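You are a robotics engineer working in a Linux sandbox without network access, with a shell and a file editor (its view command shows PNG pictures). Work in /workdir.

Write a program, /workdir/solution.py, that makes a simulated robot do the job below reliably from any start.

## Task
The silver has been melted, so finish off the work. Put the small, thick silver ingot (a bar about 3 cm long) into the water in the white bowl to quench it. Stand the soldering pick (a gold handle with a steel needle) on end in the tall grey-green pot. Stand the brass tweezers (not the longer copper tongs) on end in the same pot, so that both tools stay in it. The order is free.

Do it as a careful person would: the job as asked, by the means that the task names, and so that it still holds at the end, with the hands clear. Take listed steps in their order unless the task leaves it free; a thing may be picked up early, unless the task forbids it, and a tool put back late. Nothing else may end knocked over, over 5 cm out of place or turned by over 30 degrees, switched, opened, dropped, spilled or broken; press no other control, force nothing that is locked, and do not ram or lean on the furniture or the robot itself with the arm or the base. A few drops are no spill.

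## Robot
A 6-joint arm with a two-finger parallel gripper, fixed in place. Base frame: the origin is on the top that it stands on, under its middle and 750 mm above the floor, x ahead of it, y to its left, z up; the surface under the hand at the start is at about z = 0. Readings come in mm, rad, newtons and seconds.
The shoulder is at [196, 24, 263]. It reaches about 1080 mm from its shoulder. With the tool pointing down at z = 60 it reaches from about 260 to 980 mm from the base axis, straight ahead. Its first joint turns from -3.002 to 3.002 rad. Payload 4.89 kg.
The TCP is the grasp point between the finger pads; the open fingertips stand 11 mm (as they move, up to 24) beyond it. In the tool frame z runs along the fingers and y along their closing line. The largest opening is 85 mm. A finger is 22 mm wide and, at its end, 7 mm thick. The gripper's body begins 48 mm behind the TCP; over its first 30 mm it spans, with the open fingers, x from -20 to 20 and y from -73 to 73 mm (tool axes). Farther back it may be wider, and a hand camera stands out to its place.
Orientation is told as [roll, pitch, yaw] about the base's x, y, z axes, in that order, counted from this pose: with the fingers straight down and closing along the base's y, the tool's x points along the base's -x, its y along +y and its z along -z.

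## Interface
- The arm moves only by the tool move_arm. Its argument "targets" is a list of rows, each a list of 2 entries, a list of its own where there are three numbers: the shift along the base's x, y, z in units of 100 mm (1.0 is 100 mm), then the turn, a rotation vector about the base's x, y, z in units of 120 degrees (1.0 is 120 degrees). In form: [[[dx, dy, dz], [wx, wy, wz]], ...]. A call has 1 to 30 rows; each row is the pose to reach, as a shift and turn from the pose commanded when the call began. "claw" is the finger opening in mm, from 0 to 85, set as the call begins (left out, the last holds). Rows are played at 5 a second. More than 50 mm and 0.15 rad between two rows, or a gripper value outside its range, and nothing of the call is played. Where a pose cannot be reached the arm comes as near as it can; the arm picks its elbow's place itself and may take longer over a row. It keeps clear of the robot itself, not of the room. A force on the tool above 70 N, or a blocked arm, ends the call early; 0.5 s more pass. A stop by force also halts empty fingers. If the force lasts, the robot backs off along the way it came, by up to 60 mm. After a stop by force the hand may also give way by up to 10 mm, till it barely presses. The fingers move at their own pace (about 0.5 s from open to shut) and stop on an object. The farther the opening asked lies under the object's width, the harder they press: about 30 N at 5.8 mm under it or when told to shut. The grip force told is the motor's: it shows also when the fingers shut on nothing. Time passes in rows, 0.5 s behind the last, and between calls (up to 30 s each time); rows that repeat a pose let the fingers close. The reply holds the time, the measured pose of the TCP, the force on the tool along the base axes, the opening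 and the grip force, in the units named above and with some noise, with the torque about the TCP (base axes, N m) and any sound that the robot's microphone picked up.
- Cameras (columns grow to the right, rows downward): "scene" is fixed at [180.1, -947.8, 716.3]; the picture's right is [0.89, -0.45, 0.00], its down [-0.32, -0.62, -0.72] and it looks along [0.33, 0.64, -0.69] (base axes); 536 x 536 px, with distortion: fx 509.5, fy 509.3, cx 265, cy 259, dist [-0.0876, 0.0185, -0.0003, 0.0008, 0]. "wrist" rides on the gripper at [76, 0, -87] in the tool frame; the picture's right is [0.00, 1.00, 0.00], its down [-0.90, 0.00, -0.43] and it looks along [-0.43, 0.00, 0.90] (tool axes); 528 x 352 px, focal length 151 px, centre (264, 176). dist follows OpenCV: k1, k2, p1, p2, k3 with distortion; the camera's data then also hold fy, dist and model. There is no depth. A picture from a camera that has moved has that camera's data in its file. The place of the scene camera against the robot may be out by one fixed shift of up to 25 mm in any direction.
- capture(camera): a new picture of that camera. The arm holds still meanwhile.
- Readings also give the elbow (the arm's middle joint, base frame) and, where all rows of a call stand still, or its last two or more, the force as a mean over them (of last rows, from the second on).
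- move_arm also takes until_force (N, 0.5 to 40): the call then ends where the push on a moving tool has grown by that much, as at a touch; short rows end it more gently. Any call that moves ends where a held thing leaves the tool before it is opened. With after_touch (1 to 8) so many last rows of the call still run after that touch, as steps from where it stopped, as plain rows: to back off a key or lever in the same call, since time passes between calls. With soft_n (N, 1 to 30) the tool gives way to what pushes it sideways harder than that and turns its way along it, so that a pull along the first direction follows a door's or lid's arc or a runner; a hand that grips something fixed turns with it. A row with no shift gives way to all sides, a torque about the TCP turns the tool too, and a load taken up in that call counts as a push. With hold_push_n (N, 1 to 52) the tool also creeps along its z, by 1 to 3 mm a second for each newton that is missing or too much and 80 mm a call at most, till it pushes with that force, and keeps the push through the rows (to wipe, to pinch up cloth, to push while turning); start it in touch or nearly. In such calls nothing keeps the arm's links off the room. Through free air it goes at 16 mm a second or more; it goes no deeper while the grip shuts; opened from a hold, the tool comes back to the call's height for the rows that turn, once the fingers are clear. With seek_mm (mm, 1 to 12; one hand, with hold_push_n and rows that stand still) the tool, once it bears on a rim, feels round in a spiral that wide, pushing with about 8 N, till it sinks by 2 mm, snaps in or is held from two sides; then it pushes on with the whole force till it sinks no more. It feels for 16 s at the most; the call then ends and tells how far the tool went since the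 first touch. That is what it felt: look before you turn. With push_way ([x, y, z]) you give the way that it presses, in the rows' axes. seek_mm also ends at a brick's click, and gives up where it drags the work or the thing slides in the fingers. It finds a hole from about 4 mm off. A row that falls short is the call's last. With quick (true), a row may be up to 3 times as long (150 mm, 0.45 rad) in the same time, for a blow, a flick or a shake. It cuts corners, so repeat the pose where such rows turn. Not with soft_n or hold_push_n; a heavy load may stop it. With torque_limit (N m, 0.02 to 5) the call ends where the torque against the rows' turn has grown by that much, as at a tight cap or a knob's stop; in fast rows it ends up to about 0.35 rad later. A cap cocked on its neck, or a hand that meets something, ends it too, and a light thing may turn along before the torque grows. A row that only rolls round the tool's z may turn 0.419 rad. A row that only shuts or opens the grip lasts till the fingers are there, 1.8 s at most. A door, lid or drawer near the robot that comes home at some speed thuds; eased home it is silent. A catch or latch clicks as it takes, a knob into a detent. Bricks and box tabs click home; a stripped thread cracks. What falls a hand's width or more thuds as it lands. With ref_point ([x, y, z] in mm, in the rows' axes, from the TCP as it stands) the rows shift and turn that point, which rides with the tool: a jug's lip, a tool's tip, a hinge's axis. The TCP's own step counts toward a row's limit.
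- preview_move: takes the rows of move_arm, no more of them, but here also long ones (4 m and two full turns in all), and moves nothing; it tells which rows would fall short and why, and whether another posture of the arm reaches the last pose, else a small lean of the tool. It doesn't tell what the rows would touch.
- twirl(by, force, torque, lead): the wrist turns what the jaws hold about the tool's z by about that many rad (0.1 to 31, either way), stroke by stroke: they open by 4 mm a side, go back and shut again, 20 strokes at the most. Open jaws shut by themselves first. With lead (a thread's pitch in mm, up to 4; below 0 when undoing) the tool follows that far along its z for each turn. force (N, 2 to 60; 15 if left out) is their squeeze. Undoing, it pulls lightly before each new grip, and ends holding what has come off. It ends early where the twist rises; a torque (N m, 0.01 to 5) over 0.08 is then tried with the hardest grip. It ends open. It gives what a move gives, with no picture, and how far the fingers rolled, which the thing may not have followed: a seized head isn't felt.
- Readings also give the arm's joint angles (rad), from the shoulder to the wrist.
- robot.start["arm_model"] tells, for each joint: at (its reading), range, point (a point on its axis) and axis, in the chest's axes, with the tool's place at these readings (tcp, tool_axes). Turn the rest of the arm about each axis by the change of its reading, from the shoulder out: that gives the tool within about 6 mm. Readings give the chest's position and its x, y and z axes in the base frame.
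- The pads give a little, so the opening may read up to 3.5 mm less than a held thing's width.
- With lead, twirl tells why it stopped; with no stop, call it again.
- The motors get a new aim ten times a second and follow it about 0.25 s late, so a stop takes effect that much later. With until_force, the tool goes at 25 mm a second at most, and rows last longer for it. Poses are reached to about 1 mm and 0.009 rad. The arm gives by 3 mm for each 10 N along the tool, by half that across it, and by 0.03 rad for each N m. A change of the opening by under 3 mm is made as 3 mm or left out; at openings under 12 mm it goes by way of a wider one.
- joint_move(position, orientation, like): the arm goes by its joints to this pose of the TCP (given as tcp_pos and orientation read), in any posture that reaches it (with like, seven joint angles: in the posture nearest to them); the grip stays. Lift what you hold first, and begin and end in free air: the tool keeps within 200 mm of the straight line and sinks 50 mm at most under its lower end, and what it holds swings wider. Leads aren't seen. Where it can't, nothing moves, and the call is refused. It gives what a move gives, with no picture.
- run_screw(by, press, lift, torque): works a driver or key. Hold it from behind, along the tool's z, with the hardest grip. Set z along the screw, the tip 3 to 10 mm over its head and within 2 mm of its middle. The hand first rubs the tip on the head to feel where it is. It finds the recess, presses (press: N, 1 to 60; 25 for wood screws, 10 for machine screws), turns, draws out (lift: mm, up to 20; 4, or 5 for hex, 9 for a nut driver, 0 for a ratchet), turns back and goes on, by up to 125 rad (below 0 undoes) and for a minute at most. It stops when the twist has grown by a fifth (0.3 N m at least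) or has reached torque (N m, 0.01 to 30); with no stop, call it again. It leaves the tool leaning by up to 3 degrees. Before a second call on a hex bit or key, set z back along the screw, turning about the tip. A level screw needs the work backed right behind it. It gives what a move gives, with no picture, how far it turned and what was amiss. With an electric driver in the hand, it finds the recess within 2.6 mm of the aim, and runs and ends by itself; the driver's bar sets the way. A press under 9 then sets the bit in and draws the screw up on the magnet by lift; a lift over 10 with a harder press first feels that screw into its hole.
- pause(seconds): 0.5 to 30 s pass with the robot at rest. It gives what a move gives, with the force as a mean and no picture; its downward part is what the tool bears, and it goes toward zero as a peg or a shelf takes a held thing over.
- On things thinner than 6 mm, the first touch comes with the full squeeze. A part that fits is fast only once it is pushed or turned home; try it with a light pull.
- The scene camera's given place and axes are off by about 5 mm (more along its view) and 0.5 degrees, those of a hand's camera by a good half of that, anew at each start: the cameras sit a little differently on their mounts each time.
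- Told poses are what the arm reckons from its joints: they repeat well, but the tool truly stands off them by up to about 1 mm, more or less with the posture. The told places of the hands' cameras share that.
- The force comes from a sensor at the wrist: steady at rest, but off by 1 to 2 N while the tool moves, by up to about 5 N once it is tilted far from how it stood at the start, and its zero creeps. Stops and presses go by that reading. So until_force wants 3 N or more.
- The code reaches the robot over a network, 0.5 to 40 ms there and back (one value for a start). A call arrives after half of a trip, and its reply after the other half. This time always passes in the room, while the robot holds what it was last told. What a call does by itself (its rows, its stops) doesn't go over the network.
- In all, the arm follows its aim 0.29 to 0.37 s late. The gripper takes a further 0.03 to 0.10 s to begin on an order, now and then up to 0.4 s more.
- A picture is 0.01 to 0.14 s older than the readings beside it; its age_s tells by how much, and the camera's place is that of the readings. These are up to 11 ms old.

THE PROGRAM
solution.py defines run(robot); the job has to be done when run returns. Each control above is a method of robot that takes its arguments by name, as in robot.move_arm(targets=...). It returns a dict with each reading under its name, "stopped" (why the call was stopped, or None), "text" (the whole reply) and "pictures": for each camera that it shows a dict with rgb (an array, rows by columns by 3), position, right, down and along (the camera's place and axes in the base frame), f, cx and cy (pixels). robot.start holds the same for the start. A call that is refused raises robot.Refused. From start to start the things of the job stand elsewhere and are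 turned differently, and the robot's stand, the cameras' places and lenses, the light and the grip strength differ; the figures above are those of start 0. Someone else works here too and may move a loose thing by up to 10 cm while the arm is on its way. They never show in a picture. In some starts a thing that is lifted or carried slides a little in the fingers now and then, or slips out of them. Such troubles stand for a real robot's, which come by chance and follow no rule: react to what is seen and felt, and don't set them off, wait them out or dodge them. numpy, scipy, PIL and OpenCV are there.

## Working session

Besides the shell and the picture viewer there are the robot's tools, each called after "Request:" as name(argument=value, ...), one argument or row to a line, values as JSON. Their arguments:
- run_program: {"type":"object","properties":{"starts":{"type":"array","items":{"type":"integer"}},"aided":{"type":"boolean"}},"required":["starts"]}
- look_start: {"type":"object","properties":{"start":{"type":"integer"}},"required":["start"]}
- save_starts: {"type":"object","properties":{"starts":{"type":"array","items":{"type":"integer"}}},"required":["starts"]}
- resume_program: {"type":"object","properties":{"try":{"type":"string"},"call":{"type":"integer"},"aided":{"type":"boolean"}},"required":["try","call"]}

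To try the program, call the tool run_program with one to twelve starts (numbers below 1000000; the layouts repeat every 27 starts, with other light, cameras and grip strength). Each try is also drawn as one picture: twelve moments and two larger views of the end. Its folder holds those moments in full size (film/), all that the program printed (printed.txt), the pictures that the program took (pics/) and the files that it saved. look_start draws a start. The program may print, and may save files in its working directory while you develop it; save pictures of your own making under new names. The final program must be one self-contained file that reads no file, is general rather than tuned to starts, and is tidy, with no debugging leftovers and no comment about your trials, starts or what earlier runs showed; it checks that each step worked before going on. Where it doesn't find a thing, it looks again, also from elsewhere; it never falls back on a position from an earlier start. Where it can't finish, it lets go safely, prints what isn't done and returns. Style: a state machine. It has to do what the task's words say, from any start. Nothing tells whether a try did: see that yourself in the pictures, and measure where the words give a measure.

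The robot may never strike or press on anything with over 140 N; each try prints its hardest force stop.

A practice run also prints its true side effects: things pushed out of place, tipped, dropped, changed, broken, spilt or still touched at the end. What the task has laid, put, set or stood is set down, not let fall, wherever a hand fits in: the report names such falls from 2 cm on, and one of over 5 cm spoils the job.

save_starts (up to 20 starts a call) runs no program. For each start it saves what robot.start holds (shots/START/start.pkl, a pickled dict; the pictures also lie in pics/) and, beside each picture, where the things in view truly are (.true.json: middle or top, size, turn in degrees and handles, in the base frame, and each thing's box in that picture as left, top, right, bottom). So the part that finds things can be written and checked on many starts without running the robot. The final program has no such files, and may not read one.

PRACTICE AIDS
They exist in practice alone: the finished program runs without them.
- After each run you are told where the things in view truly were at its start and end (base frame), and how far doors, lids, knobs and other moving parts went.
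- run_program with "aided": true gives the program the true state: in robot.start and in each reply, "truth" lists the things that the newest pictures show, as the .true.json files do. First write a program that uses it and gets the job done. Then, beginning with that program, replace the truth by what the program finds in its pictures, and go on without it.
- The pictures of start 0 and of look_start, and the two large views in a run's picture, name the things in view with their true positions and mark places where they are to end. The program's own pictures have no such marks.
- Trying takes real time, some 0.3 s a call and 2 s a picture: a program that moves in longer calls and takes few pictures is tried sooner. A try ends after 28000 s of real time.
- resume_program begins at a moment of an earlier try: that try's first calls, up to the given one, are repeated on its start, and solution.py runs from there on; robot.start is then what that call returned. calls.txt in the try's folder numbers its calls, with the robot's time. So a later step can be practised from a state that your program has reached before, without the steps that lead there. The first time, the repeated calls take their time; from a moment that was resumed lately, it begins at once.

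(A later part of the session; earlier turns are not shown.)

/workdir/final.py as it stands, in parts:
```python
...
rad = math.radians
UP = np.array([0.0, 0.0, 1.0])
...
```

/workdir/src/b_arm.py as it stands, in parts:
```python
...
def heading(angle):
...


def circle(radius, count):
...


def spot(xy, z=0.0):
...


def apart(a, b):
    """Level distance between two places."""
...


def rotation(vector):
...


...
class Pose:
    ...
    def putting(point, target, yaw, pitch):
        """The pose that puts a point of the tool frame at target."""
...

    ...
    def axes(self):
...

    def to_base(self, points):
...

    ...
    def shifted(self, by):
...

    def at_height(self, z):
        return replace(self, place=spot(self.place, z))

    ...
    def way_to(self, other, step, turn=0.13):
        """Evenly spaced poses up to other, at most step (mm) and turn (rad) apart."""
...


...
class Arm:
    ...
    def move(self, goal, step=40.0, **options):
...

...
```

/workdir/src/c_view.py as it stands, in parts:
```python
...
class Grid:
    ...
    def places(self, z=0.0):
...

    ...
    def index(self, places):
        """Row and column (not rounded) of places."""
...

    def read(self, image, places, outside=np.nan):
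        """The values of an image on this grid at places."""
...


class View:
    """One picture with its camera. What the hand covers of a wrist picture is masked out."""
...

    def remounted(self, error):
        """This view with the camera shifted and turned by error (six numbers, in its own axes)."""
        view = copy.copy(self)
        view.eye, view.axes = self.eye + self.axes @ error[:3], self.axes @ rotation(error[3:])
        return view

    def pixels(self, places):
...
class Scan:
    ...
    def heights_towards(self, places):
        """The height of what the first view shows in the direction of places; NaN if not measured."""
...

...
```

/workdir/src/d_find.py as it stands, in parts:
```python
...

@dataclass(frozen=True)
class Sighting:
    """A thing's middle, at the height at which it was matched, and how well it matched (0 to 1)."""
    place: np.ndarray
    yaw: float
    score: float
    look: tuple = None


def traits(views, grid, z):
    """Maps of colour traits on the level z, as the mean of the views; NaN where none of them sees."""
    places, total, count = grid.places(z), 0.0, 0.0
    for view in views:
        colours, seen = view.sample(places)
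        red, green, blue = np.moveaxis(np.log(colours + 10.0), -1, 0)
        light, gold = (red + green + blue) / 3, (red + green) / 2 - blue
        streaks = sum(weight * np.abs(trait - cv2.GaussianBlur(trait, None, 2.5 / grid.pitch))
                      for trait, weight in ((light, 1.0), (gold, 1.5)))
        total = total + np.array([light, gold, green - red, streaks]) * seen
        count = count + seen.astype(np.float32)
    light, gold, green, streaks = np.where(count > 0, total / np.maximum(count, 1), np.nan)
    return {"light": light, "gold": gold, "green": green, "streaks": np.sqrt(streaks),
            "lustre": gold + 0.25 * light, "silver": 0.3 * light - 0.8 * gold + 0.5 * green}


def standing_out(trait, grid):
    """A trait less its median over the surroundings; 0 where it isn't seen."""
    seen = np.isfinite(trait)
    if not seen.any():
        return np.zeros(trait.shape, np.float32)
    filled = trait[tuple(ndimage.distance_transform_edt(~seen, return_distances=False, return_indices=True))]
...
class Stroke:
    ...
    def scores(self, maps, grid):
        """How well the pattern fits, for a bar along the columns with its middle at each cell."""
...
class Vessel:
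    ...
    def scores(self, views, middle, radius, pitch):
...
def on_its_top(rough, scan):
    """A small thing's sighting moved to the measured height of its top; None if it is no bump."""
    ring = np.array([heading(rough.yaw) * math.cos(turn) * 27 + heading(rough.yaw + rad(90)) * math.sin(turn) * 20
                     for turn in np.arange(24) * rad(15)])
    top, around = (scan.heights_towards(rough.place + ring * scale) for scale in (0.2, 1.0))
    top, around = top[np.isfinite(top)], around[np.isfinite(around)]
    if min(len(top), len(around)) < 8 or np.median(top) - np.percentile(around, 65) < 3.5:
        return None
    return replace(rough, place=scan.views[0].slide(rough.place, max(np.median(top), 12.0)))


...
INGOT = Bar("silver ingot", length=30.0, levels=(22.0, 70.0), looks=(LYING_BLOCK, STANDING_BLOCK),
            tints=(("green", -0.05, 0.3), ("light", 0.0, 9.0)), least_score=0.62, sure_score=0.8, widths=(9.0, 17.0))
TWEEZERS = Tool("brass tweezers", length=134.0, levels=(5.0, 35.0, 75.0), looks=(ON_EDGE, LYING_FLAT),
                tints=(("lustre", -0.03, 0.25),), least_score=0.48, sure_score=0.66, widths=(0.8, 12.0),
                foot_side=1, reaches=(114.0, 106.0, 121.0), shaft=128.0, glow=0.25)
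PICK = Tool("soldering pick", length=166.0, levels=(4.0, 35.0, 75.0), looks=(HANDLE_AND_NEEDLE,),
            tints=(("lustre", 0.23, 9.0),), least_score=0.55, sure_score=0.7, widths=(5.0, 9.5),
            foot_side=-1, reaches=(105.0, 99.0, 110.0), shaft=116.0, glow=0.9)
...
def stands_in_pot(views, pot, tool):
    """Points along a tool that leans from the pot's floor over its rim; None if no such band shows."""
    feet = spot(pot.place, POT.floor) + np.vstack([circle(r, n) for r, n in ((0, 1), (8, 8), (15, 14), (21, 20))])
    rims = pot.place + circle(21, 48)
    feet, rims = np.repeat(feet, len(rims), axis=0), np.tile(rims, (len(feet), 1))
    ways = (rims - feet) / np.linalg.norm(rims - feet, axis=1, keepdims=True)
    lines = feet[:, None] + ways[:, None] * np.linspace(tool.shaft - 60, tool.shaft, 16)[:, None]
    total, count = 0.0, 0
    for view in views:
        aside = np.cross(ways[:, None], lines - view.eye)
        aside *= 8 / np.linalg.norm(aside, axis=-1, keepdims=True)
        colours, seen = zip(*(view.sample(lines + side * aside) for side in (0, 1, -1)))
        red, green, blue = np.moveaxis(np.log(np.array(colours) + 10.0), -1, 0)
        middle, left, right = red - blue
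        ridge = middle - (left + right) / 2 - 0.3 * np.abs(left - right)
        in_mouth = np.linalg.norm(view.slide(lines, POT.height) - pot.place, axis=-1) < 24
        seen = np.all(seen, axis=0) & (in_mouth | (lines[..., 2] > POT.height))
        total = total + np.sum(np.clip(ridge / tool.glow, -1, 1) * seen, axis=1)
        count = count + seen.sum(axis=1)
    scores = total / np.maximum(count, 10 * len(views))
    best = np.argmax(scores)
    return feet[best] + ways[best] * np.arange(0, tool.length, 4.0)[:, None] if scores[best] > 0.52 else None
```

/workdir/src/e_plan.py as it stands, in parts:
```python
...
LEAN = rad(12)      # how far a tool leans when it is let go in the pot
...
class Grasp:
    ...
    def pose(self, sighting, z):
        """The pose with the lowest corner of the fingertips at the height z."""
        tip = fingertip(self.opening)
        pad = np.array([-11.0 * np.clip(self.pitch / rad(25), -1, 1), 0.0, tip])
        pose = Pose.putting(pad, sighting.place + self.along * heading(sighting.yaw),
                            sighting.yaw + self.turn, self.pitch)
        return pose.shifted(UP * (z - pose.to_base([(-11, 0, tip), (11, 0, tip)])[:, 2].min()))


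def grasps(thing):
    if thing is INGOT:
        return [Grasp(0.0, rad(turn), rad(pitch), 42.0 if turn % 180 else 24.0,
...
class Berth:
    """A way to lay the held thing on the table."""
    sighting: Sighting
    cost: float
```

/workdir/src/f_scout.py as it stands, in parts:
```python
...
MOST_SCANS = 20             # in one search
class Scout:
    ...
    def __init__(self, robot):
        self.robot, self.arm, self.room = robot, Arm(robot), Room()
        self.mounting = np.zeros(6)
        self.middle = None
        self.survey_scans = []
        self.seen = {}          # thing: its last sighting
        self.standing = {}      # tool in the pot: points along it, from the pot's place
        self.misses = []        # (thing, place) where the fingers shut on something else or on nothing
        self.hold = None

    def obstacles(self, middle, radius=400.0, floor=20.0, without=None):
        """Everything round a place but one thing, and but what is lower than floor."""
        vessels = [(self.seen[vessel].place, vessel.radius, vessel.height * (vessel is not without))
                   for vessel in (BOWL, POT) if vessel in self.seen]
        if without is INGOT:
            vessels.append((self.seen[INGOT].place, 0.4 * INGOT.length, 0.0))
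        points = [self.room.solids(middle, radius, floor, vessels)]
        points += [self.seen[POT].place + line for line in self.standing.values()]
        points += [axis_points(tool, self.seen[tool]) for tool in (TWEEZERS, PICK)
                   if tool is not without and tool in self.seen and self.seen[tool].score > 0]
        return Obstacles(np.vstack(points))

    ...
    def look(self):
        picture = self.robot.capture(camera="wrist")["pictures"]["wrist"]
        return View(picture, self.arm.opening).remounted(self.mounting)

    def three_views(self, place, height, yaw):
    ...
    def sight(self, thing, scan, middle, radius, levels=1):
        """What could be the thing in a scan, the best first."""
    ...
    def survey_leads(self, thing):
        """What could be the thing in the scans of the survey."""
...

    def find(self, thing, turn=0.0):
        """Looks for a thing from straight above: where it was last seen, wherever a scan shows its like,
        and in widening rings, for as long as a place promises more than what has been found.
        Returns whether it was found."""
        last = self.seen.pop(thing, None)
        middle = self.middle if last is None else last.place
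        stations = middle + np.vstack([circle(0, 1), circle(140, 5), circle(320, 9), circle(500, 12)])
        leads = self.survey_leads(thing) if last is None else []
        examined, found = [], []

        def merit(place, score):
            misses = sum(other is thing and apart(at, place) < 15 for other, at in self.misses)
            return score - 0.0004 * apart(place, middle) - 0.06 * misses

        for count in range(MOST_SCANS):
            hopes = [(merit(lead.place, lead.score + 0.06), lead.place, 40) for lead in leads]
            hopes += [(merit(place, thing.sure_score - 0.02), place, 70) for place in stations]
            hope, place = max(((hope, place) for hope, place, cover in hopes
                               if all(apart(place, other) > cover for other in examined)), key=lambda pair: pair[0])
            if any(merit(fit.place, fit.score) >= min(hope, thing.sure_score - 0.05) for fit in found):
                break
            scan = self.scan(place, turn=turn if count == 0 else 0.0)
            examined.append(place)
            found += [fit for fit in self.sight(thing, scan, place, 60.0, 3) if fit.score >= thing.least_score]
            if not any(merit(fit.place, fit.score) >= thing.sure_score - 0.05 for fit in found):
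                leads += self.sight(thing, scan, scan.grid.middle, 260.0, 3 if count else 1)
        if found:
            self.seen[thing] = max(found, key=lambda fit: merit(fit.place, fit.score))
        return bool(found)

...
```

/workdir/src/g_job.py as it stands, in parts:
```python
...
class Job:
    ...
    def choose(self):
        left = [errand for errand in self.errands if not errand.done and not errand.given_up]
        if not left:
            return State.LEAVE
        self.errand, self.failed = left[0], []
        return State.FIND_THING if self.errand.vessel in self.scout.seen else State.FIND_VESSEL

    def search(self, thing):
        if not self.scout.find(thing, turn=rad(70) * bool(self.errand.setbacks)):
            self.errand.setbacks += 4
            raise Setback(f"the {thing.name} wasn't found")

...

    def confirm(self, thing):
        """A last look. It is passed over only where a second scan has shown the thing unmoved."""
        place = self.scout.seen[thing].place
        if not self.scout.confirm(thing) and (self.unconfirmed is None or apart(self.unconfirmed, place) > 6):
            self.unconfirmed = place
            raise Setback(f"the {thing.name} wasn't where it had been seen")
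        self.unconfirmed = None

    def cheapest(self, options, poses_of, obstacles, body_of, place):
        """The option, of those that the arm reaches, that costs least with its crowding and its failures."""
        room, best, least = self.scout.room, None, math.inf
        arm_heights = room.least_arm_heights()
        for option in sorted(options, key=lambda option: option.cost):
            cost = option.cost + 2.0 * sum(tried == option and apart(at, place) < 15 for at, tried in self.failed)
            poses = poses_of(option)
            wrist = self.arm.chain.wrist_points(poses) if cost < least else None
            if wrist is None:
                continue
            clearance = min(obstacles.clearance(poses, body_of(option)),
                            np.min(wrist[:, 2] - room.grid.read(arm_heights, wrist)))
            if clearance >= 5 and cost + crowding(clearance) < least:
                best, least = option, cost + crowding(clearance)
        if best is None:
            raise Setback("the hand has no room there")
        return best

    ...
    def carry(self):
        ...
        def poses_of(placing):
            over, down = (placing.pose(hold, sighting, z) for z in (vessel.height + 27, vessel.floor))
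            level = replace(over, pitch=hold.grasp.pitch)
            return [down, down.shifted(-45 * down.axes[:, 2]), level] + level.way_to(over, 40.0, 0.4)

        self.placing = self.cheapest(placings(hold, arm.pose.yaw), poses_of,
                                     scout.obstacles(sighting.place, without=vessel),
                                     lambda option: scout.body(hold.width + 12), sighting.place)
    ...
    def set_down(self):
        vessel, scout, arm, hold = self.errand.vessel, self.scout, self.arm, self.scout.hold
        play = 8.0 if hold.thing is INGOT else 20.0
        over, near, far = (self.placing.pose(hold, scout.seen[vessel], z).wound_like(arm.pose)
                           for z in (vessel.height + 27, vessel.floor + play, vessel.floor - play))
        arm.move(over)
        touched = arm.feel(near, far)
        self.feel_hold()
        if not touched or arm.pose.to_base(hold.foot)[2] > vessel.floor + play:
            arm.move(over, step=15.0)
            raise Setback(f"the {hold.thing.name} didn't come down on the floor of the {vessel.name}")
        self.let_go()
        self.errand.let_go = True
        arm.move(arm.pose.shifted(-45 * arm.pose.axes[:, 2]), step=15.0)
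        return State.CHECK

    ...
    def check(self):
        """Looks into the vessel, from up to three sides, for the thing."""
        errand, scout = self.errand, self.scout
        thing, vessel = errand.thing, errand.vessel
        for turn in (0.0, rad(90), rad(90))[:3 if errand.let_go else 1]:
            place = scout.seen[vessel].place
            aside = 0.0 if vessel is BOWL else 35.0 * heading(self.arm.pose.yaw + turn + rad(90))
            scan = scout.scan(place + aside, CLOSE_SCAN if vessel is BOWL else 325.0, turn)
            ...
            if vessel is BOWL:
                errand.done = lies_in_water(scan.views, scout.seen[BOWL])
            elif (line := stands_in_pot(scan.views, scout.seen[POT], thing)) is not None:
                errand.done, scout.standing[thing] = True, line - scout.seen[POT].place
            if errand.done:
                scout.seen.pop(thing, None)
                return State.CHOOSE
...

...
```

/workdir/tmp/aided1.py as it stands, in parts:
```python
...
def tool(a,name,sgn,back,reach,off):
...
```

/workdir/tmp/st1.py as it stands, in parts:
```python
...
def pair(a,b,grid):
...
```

View /workdir/tmp/a.png

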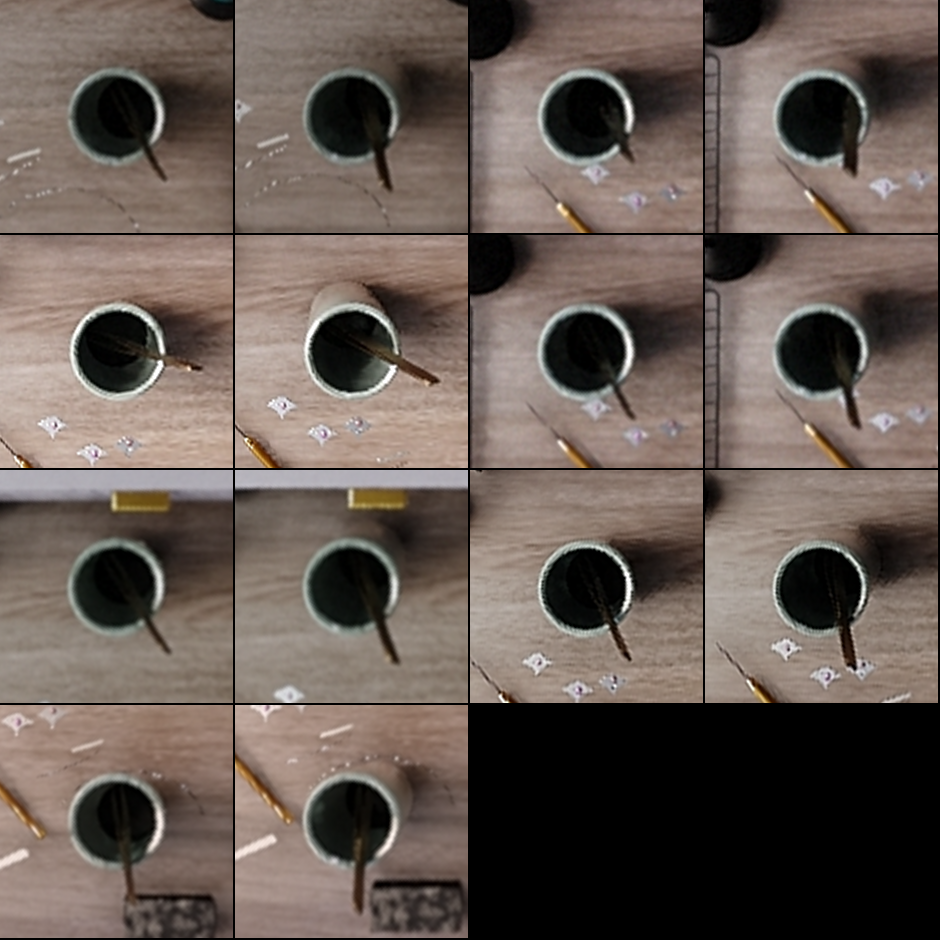

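```bash
cd /workdir && python3 - <<'E'
def sub(f,a,b):
    s=open(f).read(); assert s.count(a)==1,(f,a,s.count(a)); open(f,'w').write(s.replace(a,b))
# bump test
sub('src/d_find.py','''    top, around = (scan.heights_towards(rough.place + ring * scale) for scale in (0.2, 1.0))
    top, around = top[np.isfinite(top)], around[np.isfinite(around)]
    if min(len(top), len(around)) < 8 or np.median(top) - np.percentile(around, 65) < 3.5:
''','''    top, around = (scan.heights_towards(rough.place + np.vstack([ring * scale for scale in scales]))
                   for scales in ((0.1, 0.3), (1.0, 1.5)))
    top, around = top[np.isfinite(top)], around[np.isfinite(around)]
    if min(len(top), len(around)) < 12 or np.median(top) - np.median(around) < 3.5:
''')
sub('src/d_find.py','''    """Points along a tool that leans from the pot's floor over its rim; None if no such band shows."""''',
'''    """Where, from the pot's middle, a tool that stands on its floor leans on the rim; None if no such band shows."""''')
sub('src/d_find.py','''    best = np.argmax(scores)
    return feet[best] + ways[best] * np.arange(0, tool.length, 4.0)[:, None] if scores[best] > 0.52 else None
''','''    return rims[np.argmax(scores)] - pot.place if scores.max() > 0.52 else None
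''')
# masking of the held thing
sub('src/c_view.py','''    def remounted(self, error):''','''    def mask_bar(self, points):
        """Masks out a bar that runs through these places."""
        for point, pixel in zip(points, self.pixels(points)):
            radius = 3 + 10 * self.focal[0] / np.linalg.norm(point - self.eye)
            cv2.circle(self.clear, pixel.round().astype(int).tolist(), round(radius), 0, -1)

    def remounted(self, error):''')
sub('src/f_scout.py','''        return View(picture, self.arm.opening).remounted(self.mounting)
''','''        view = View(picture, self.arm.opening).remounted(self.mounting)
        if self.hold:
            view.mask_bar(self.arm.pose.to_base(self.hold.points))
        return view
''')
sub('src/f_scout.py','''        self.standing = {}      # tool in the pot: points along it, from the pot's place
''','''        self.standing = {}      # tool in the pot: where it leans on the rim, from the pot's middle
''')
sub('src/f_scout.py','''        points += [self.seen[POT].place + line for line in self.standing.values()]
''','''        points += [leaning_points(tool, self.seen[POT], rim) for tool, rim in self.standing.items()]
''')
sub('src/e_plan.py','''@dataclass(frozen=True)
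class Hold:''','''def leaning_points(tool, pot, rim):
    """Points that a tool may take up which leans on the pot's rim, wherever its foot has slid."""
    feet = spot(pot.place, POT.floor) - np.linspace(0.0, 1.1, 5)[:, None] * rim
    ways = pot.place + rim - feet
    ways /= np.linalg.norm(ways, axis=1, keepdims=True)
    return np.linspace(feet, feet + tool.length * ways, 40).reshape(-1, 3)


@dataclass(frozen=True)
class Hold:''')
s=open('src/e_plan.py').read()
a=s.index('@dataclass(frozen=True)\nclass Placing'); b=s.index('@dataclass(frozen=True)\nclass Berth')
s=s[:a]+'''@dataclass(frozen=True)
class Placing:
    """A way to set the held thing into its vessel: the hand's bearing, and the foot's offset from the middle."""
    yaw: float
    pitch: float
    offset: np.ndarray
    cost: float

    def pose(self, hold, vessel, z):
        """The pose with the thing's foot at the height z."""
        return Pose.putting(hold.foot, spot(vessel.place + self.offset, z), self.yaw, self.pitch)

    def resembles(self, other):
        return isinstance(other, Placing) and apart(self.offset, other.offset) < 10


def placings(hold, yaw, shared):
    """Ways into the vessel, off its middle if that is shared with another thing.
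    Those that turn the hand least from yaw are the cheapest."""
    turns = [rad(turn) for turn in range(-180, 180, 15)]
    if hold.thing is INGOT:
        return [Placing(yaw + turn, rad(pitch), -0.7 * pitch * heading(yaw + turn), 0.2 * abs(turn) + bool(pitch))
                for turn in turns for pitch in (0, 12, -12)]
    offsets = [(-7, 13), (-7, -13), (-15, 0), (-12, 9), (-12, -9)] if shared else [(-7, 0), (-7, 11), (-7, -11)]
    return [Placing(yaw + turn, hold.slope - rad(90) + LEAN, rotation(UP * (yaw + turn)) @ spot(offset),
                    0.2 * abs(turn) + 0.02 * abs(offset[1]))
            for turn in turns for offset in offsets]


'''+s[b:]
open('src/e_plan.py','w').write(s)
sub('src/e_plan.py','''        return pose.shifted(UP * (z - pose.to_base([(-11, 0, tip), (11, 0, tip)])[:, 2].min()))
''','''        return pose.shifted(UP * (z - pose.to_base([(-11, 0, tip), (11, 0, tip)])[:, 2].min()))

    def resembles(self, other):
        return isinstance(other, Grasp) and (self.along, self.turn) == (other.along, other.turn)
''')
sub('src/e_plan.py','''    sighting: Sighting
    cost: float
''','''    sighting: Sighting
    cost: float

    def resembles(self, other):
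        return isinstance(other, Berth) and apart(self.sighting.place, other.sighting.place) < 30
''')
sub('src/g_job.py','''            cost = option.cost + 2.0 * sum(tried == option and apart(at, place) < 15 for at, tried in self.failed)
''','''            cost = option.cost + 2.0 * sum(option.resembles(tried) and apart(at, place) < 15 for at, tried in self.failed)
''')
sub('src/g_job.py','''            over, down = (placing.pose(hold, sighting, z) for z in (vessel.height + 27, vessel.floor))
            level = replace(over, pitch=hold.grasp.pitch)
            return [down, down.shifted(-45 * down.axes[:, 2]), level] + level.way_to(over, 40.0, 0.4)

        self.placing = self.cheapest(placings(hold, arm.pose.yaw), poses_of,
''','''            over, down = (placing.pose(hold, sighting, z) for z in (vessel.height + 27, vessel.floor))
            level = replace(over, pitch=hold.grasp.pitch)
            return [level] + level.way_to(over, 40.0, 0.4) + over.way_to(down, 22.0) + [down.backed(45)]

        self.placing = self.cheapest(placings(hold, arm.pose.yaw, shared=bool(scout.standing)), poses_of,
''')
sub('src/g_job.py','arm.move(arm.pose.shifted(-45 * arm.pose.axes[:, 2]), step=15.0)','arm.move(arm.pose.backed(45), step=15.0)')
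sub('src/b_arm.py','''    def at_height(self, z):''','''    def backed(self, by):
        return self.shifted(-by * self.axes[:, 2])

    def at_height(self, z):''')
sub('src/g_job.py','''            arm.move(over, step=15.0)
            raise''','''            self.failed.append((scout.seen[vessel].place, self.placing))
            arm.move(over, step=15.0)
            raise''')
sub('src/g_job.py','''            elif (line := stands_in_pot(scan.views, scout.seen[POT], thing)) is not None:
                errand.done, scout.standing[thing] = True, line - scout.seen[POT].place
''','''            elif (rim := stands_in_pot(scan.views, scout.seen[POT], thing)) is not None:
                errand.done, scout.standing[thing] = True, rim
''')
# search
s=open('src/f_scout.py').read()
a=s.index('        last = self.seen.pop(thing, None)'); b=s.index('    def confirm(self')
s=s[:a]+'''        middle = self.seen[thing].place if thing in self.seen else self.middle
        stations = middle + np.vstack([circle(0, 1), circle(140, 5), circle(320, 9), circle(500, 12)])
        leads = [] if thing in self.seen else self.survey_leads(thing)
        examined, found = [], []

        def merit(fit):
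            misses = sum(other is thing and apart(at, fit.place) < 15 for other, at in self.misses)
            return fit.score - 0.0004 * apart(fit.place, middle) - 0.06 * misses

        def visits(place):
            return sum(apart(place, other) < 50 for other in examined)

        for count in range(MOST_SCANS):
            hopes = [(merit(lead) + 0.06 - 0.15 * visits(lead.place), lead.place) for lead in leads]
            hopes += [(merit(Sighting(place, 0.0, thing.sure_score)) - 0.02 - 0.3 * visits(place), place)
                      for place in stations]
            hope, place = max(hopes, key=lambda pair: pair[0])
            if any(merit(fit) >= min(hope, thing.sure_score - 0.05) for fit in found):
                break
            scan = self.scan(place, turn=rad(70) if visits(place) or (anew and count == 0) else 0.0)
            examined.append(place)
            found += [fit for fit in self.sight(thing, scan, place, 60.0, 3) if fit.score >= thing.least_score]
            if not any(merit(fit) >= thing.sure_score - 0.05 for fit in found):
                leads += self.sight(thing, scan, scan.grid.middle, 260.0, 3 if count else 1)
        self.seen[thing] = max(found, key=merit, default=Sighting(middle, 0.0, 0.0))
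        return bool(found)

'''+s[b:]
s=s.replace("def find(self, thing, turn=0.0):","def find(self, thing, anew=False):")
s=s.replace("""        vessels = [(self.seen[vessel].place, vessel.radius, vessel.height * (vessel is not without))
                   for vessel in (BOWL, POT) if vessel in self.seen]""","""        vessels = [(self.seen[vessel].place, vessel.radius, vessel.height * (vessel is not without))
                   for vessel in (BOWL, POT) if self.knows(vessel)]""")
s=s.replace("""for tool in (TWEEZERS, PICK)
                   if tool is not without and tool in self.seen and self.seen[tool].score > 0]""","""for tool in (TWEEZERS, PICK)
                   if tool is not without and self.knows(tool)]""")
s=s.replace('''    def obstacles(self''','''    def knows(self, thing):
        return thing in self.seen and self.seen[thing].score > 0

    def obstacles(self''')
s=s.replace("# thing: its last sighting","# thing: its last sighting, with the score 0 once it is lost")
open('src/f_scout.py','w').write(s)
sub('src/g_job.py','turn=rad(70) * bool(self.errand.setbacks))','anew=self.errand.setbacks > 0)')
sub('src/g_job.py','if self.errand.vessel in self.scout.seen else','if self.scout.knows(self.errand.vessel) else')
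E
grep -n "lay_aside\|LAY_ASIDE" runs/012_start14/log.txt; sed -n '/LAY_ASIDE/,$p' runs/012_start14/log.txt | cut -c1-200 | head -20; bash build.sh dev
```

```text
48:LAY_ASIDE soldering pick call 123 t 189.9 pic 35
LAY_ASIDE soldering pick call 123 t 189.9 pic 35
   plan {'cost': 0.1} [ 388. -548.    5.] clear 30
   stop 128 198.5 stopped in row 7: the force on the tool changed by as much as was aske [] [407.4, -554.1, 25.2] F [0.3, 0.5, 0.4] op 7.8
   foot at [ 467.19 -573.84    4.57]
   grip 20.0 -> 19.5 0.0 [ 407.3 -554.2   26. ]
FIND_THING soldering pick call 130 t 201.2 pic 35
   moved soldering pick [373.0, -516.0, 4.0] -> [389.0, -548.0, 4.0] 162.0 0
   found soldering pick [ 392.21 -548.63    4.  ] 0.89 err al -3.2 ac -0.4 z 0 turn 0.7
TAKE soldering pick call 138 t 208.9 pic 38
   plan {'along': 22.0, 'turn': 0, 'pitch': 35, 'cost': 0.0}  clear 30
   confirm True [ 391.33 -549.09    4.  ] 0.87 err al -2.6 ac 0.3 z 0 turn -0.0
   stop 145 220.9 stopped in row 7: the force on the tool changed by as much as was aske [] [366.3, -541.5, 26.0] F [0.7, 0.0, 2.5] op 20.5
   grip 0.0 -> 7.8 25.1 [ 366.3 -541.5   27.1]
CARRY soldering pick call 148 t 225.1 pic 39
   plan {'yaw': -78, 'pitch': -43, 'offset': [-12.0, 3.6, -0.0], 'cost': 0.4}  clear 11
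   inhand [-3.  1.  1.] tilt 83 exp 78 op 7.8
   confirm True [ 374.56 -407.88   85.  ] 0.73 err al -0.9 ac -0.5 z 42
SET_DOWN soldering pick call 152 t 234.8 pic 40
   stop 155 243.5 stopped in row 13: the force on the tool changed by as much as was ask [] [363.2, -405.3, 114.8] F [0.1, 1.1, 1.3] op 7.8
   foot at [ 362.14 -404.68    3.38]
1440 solution.py
```

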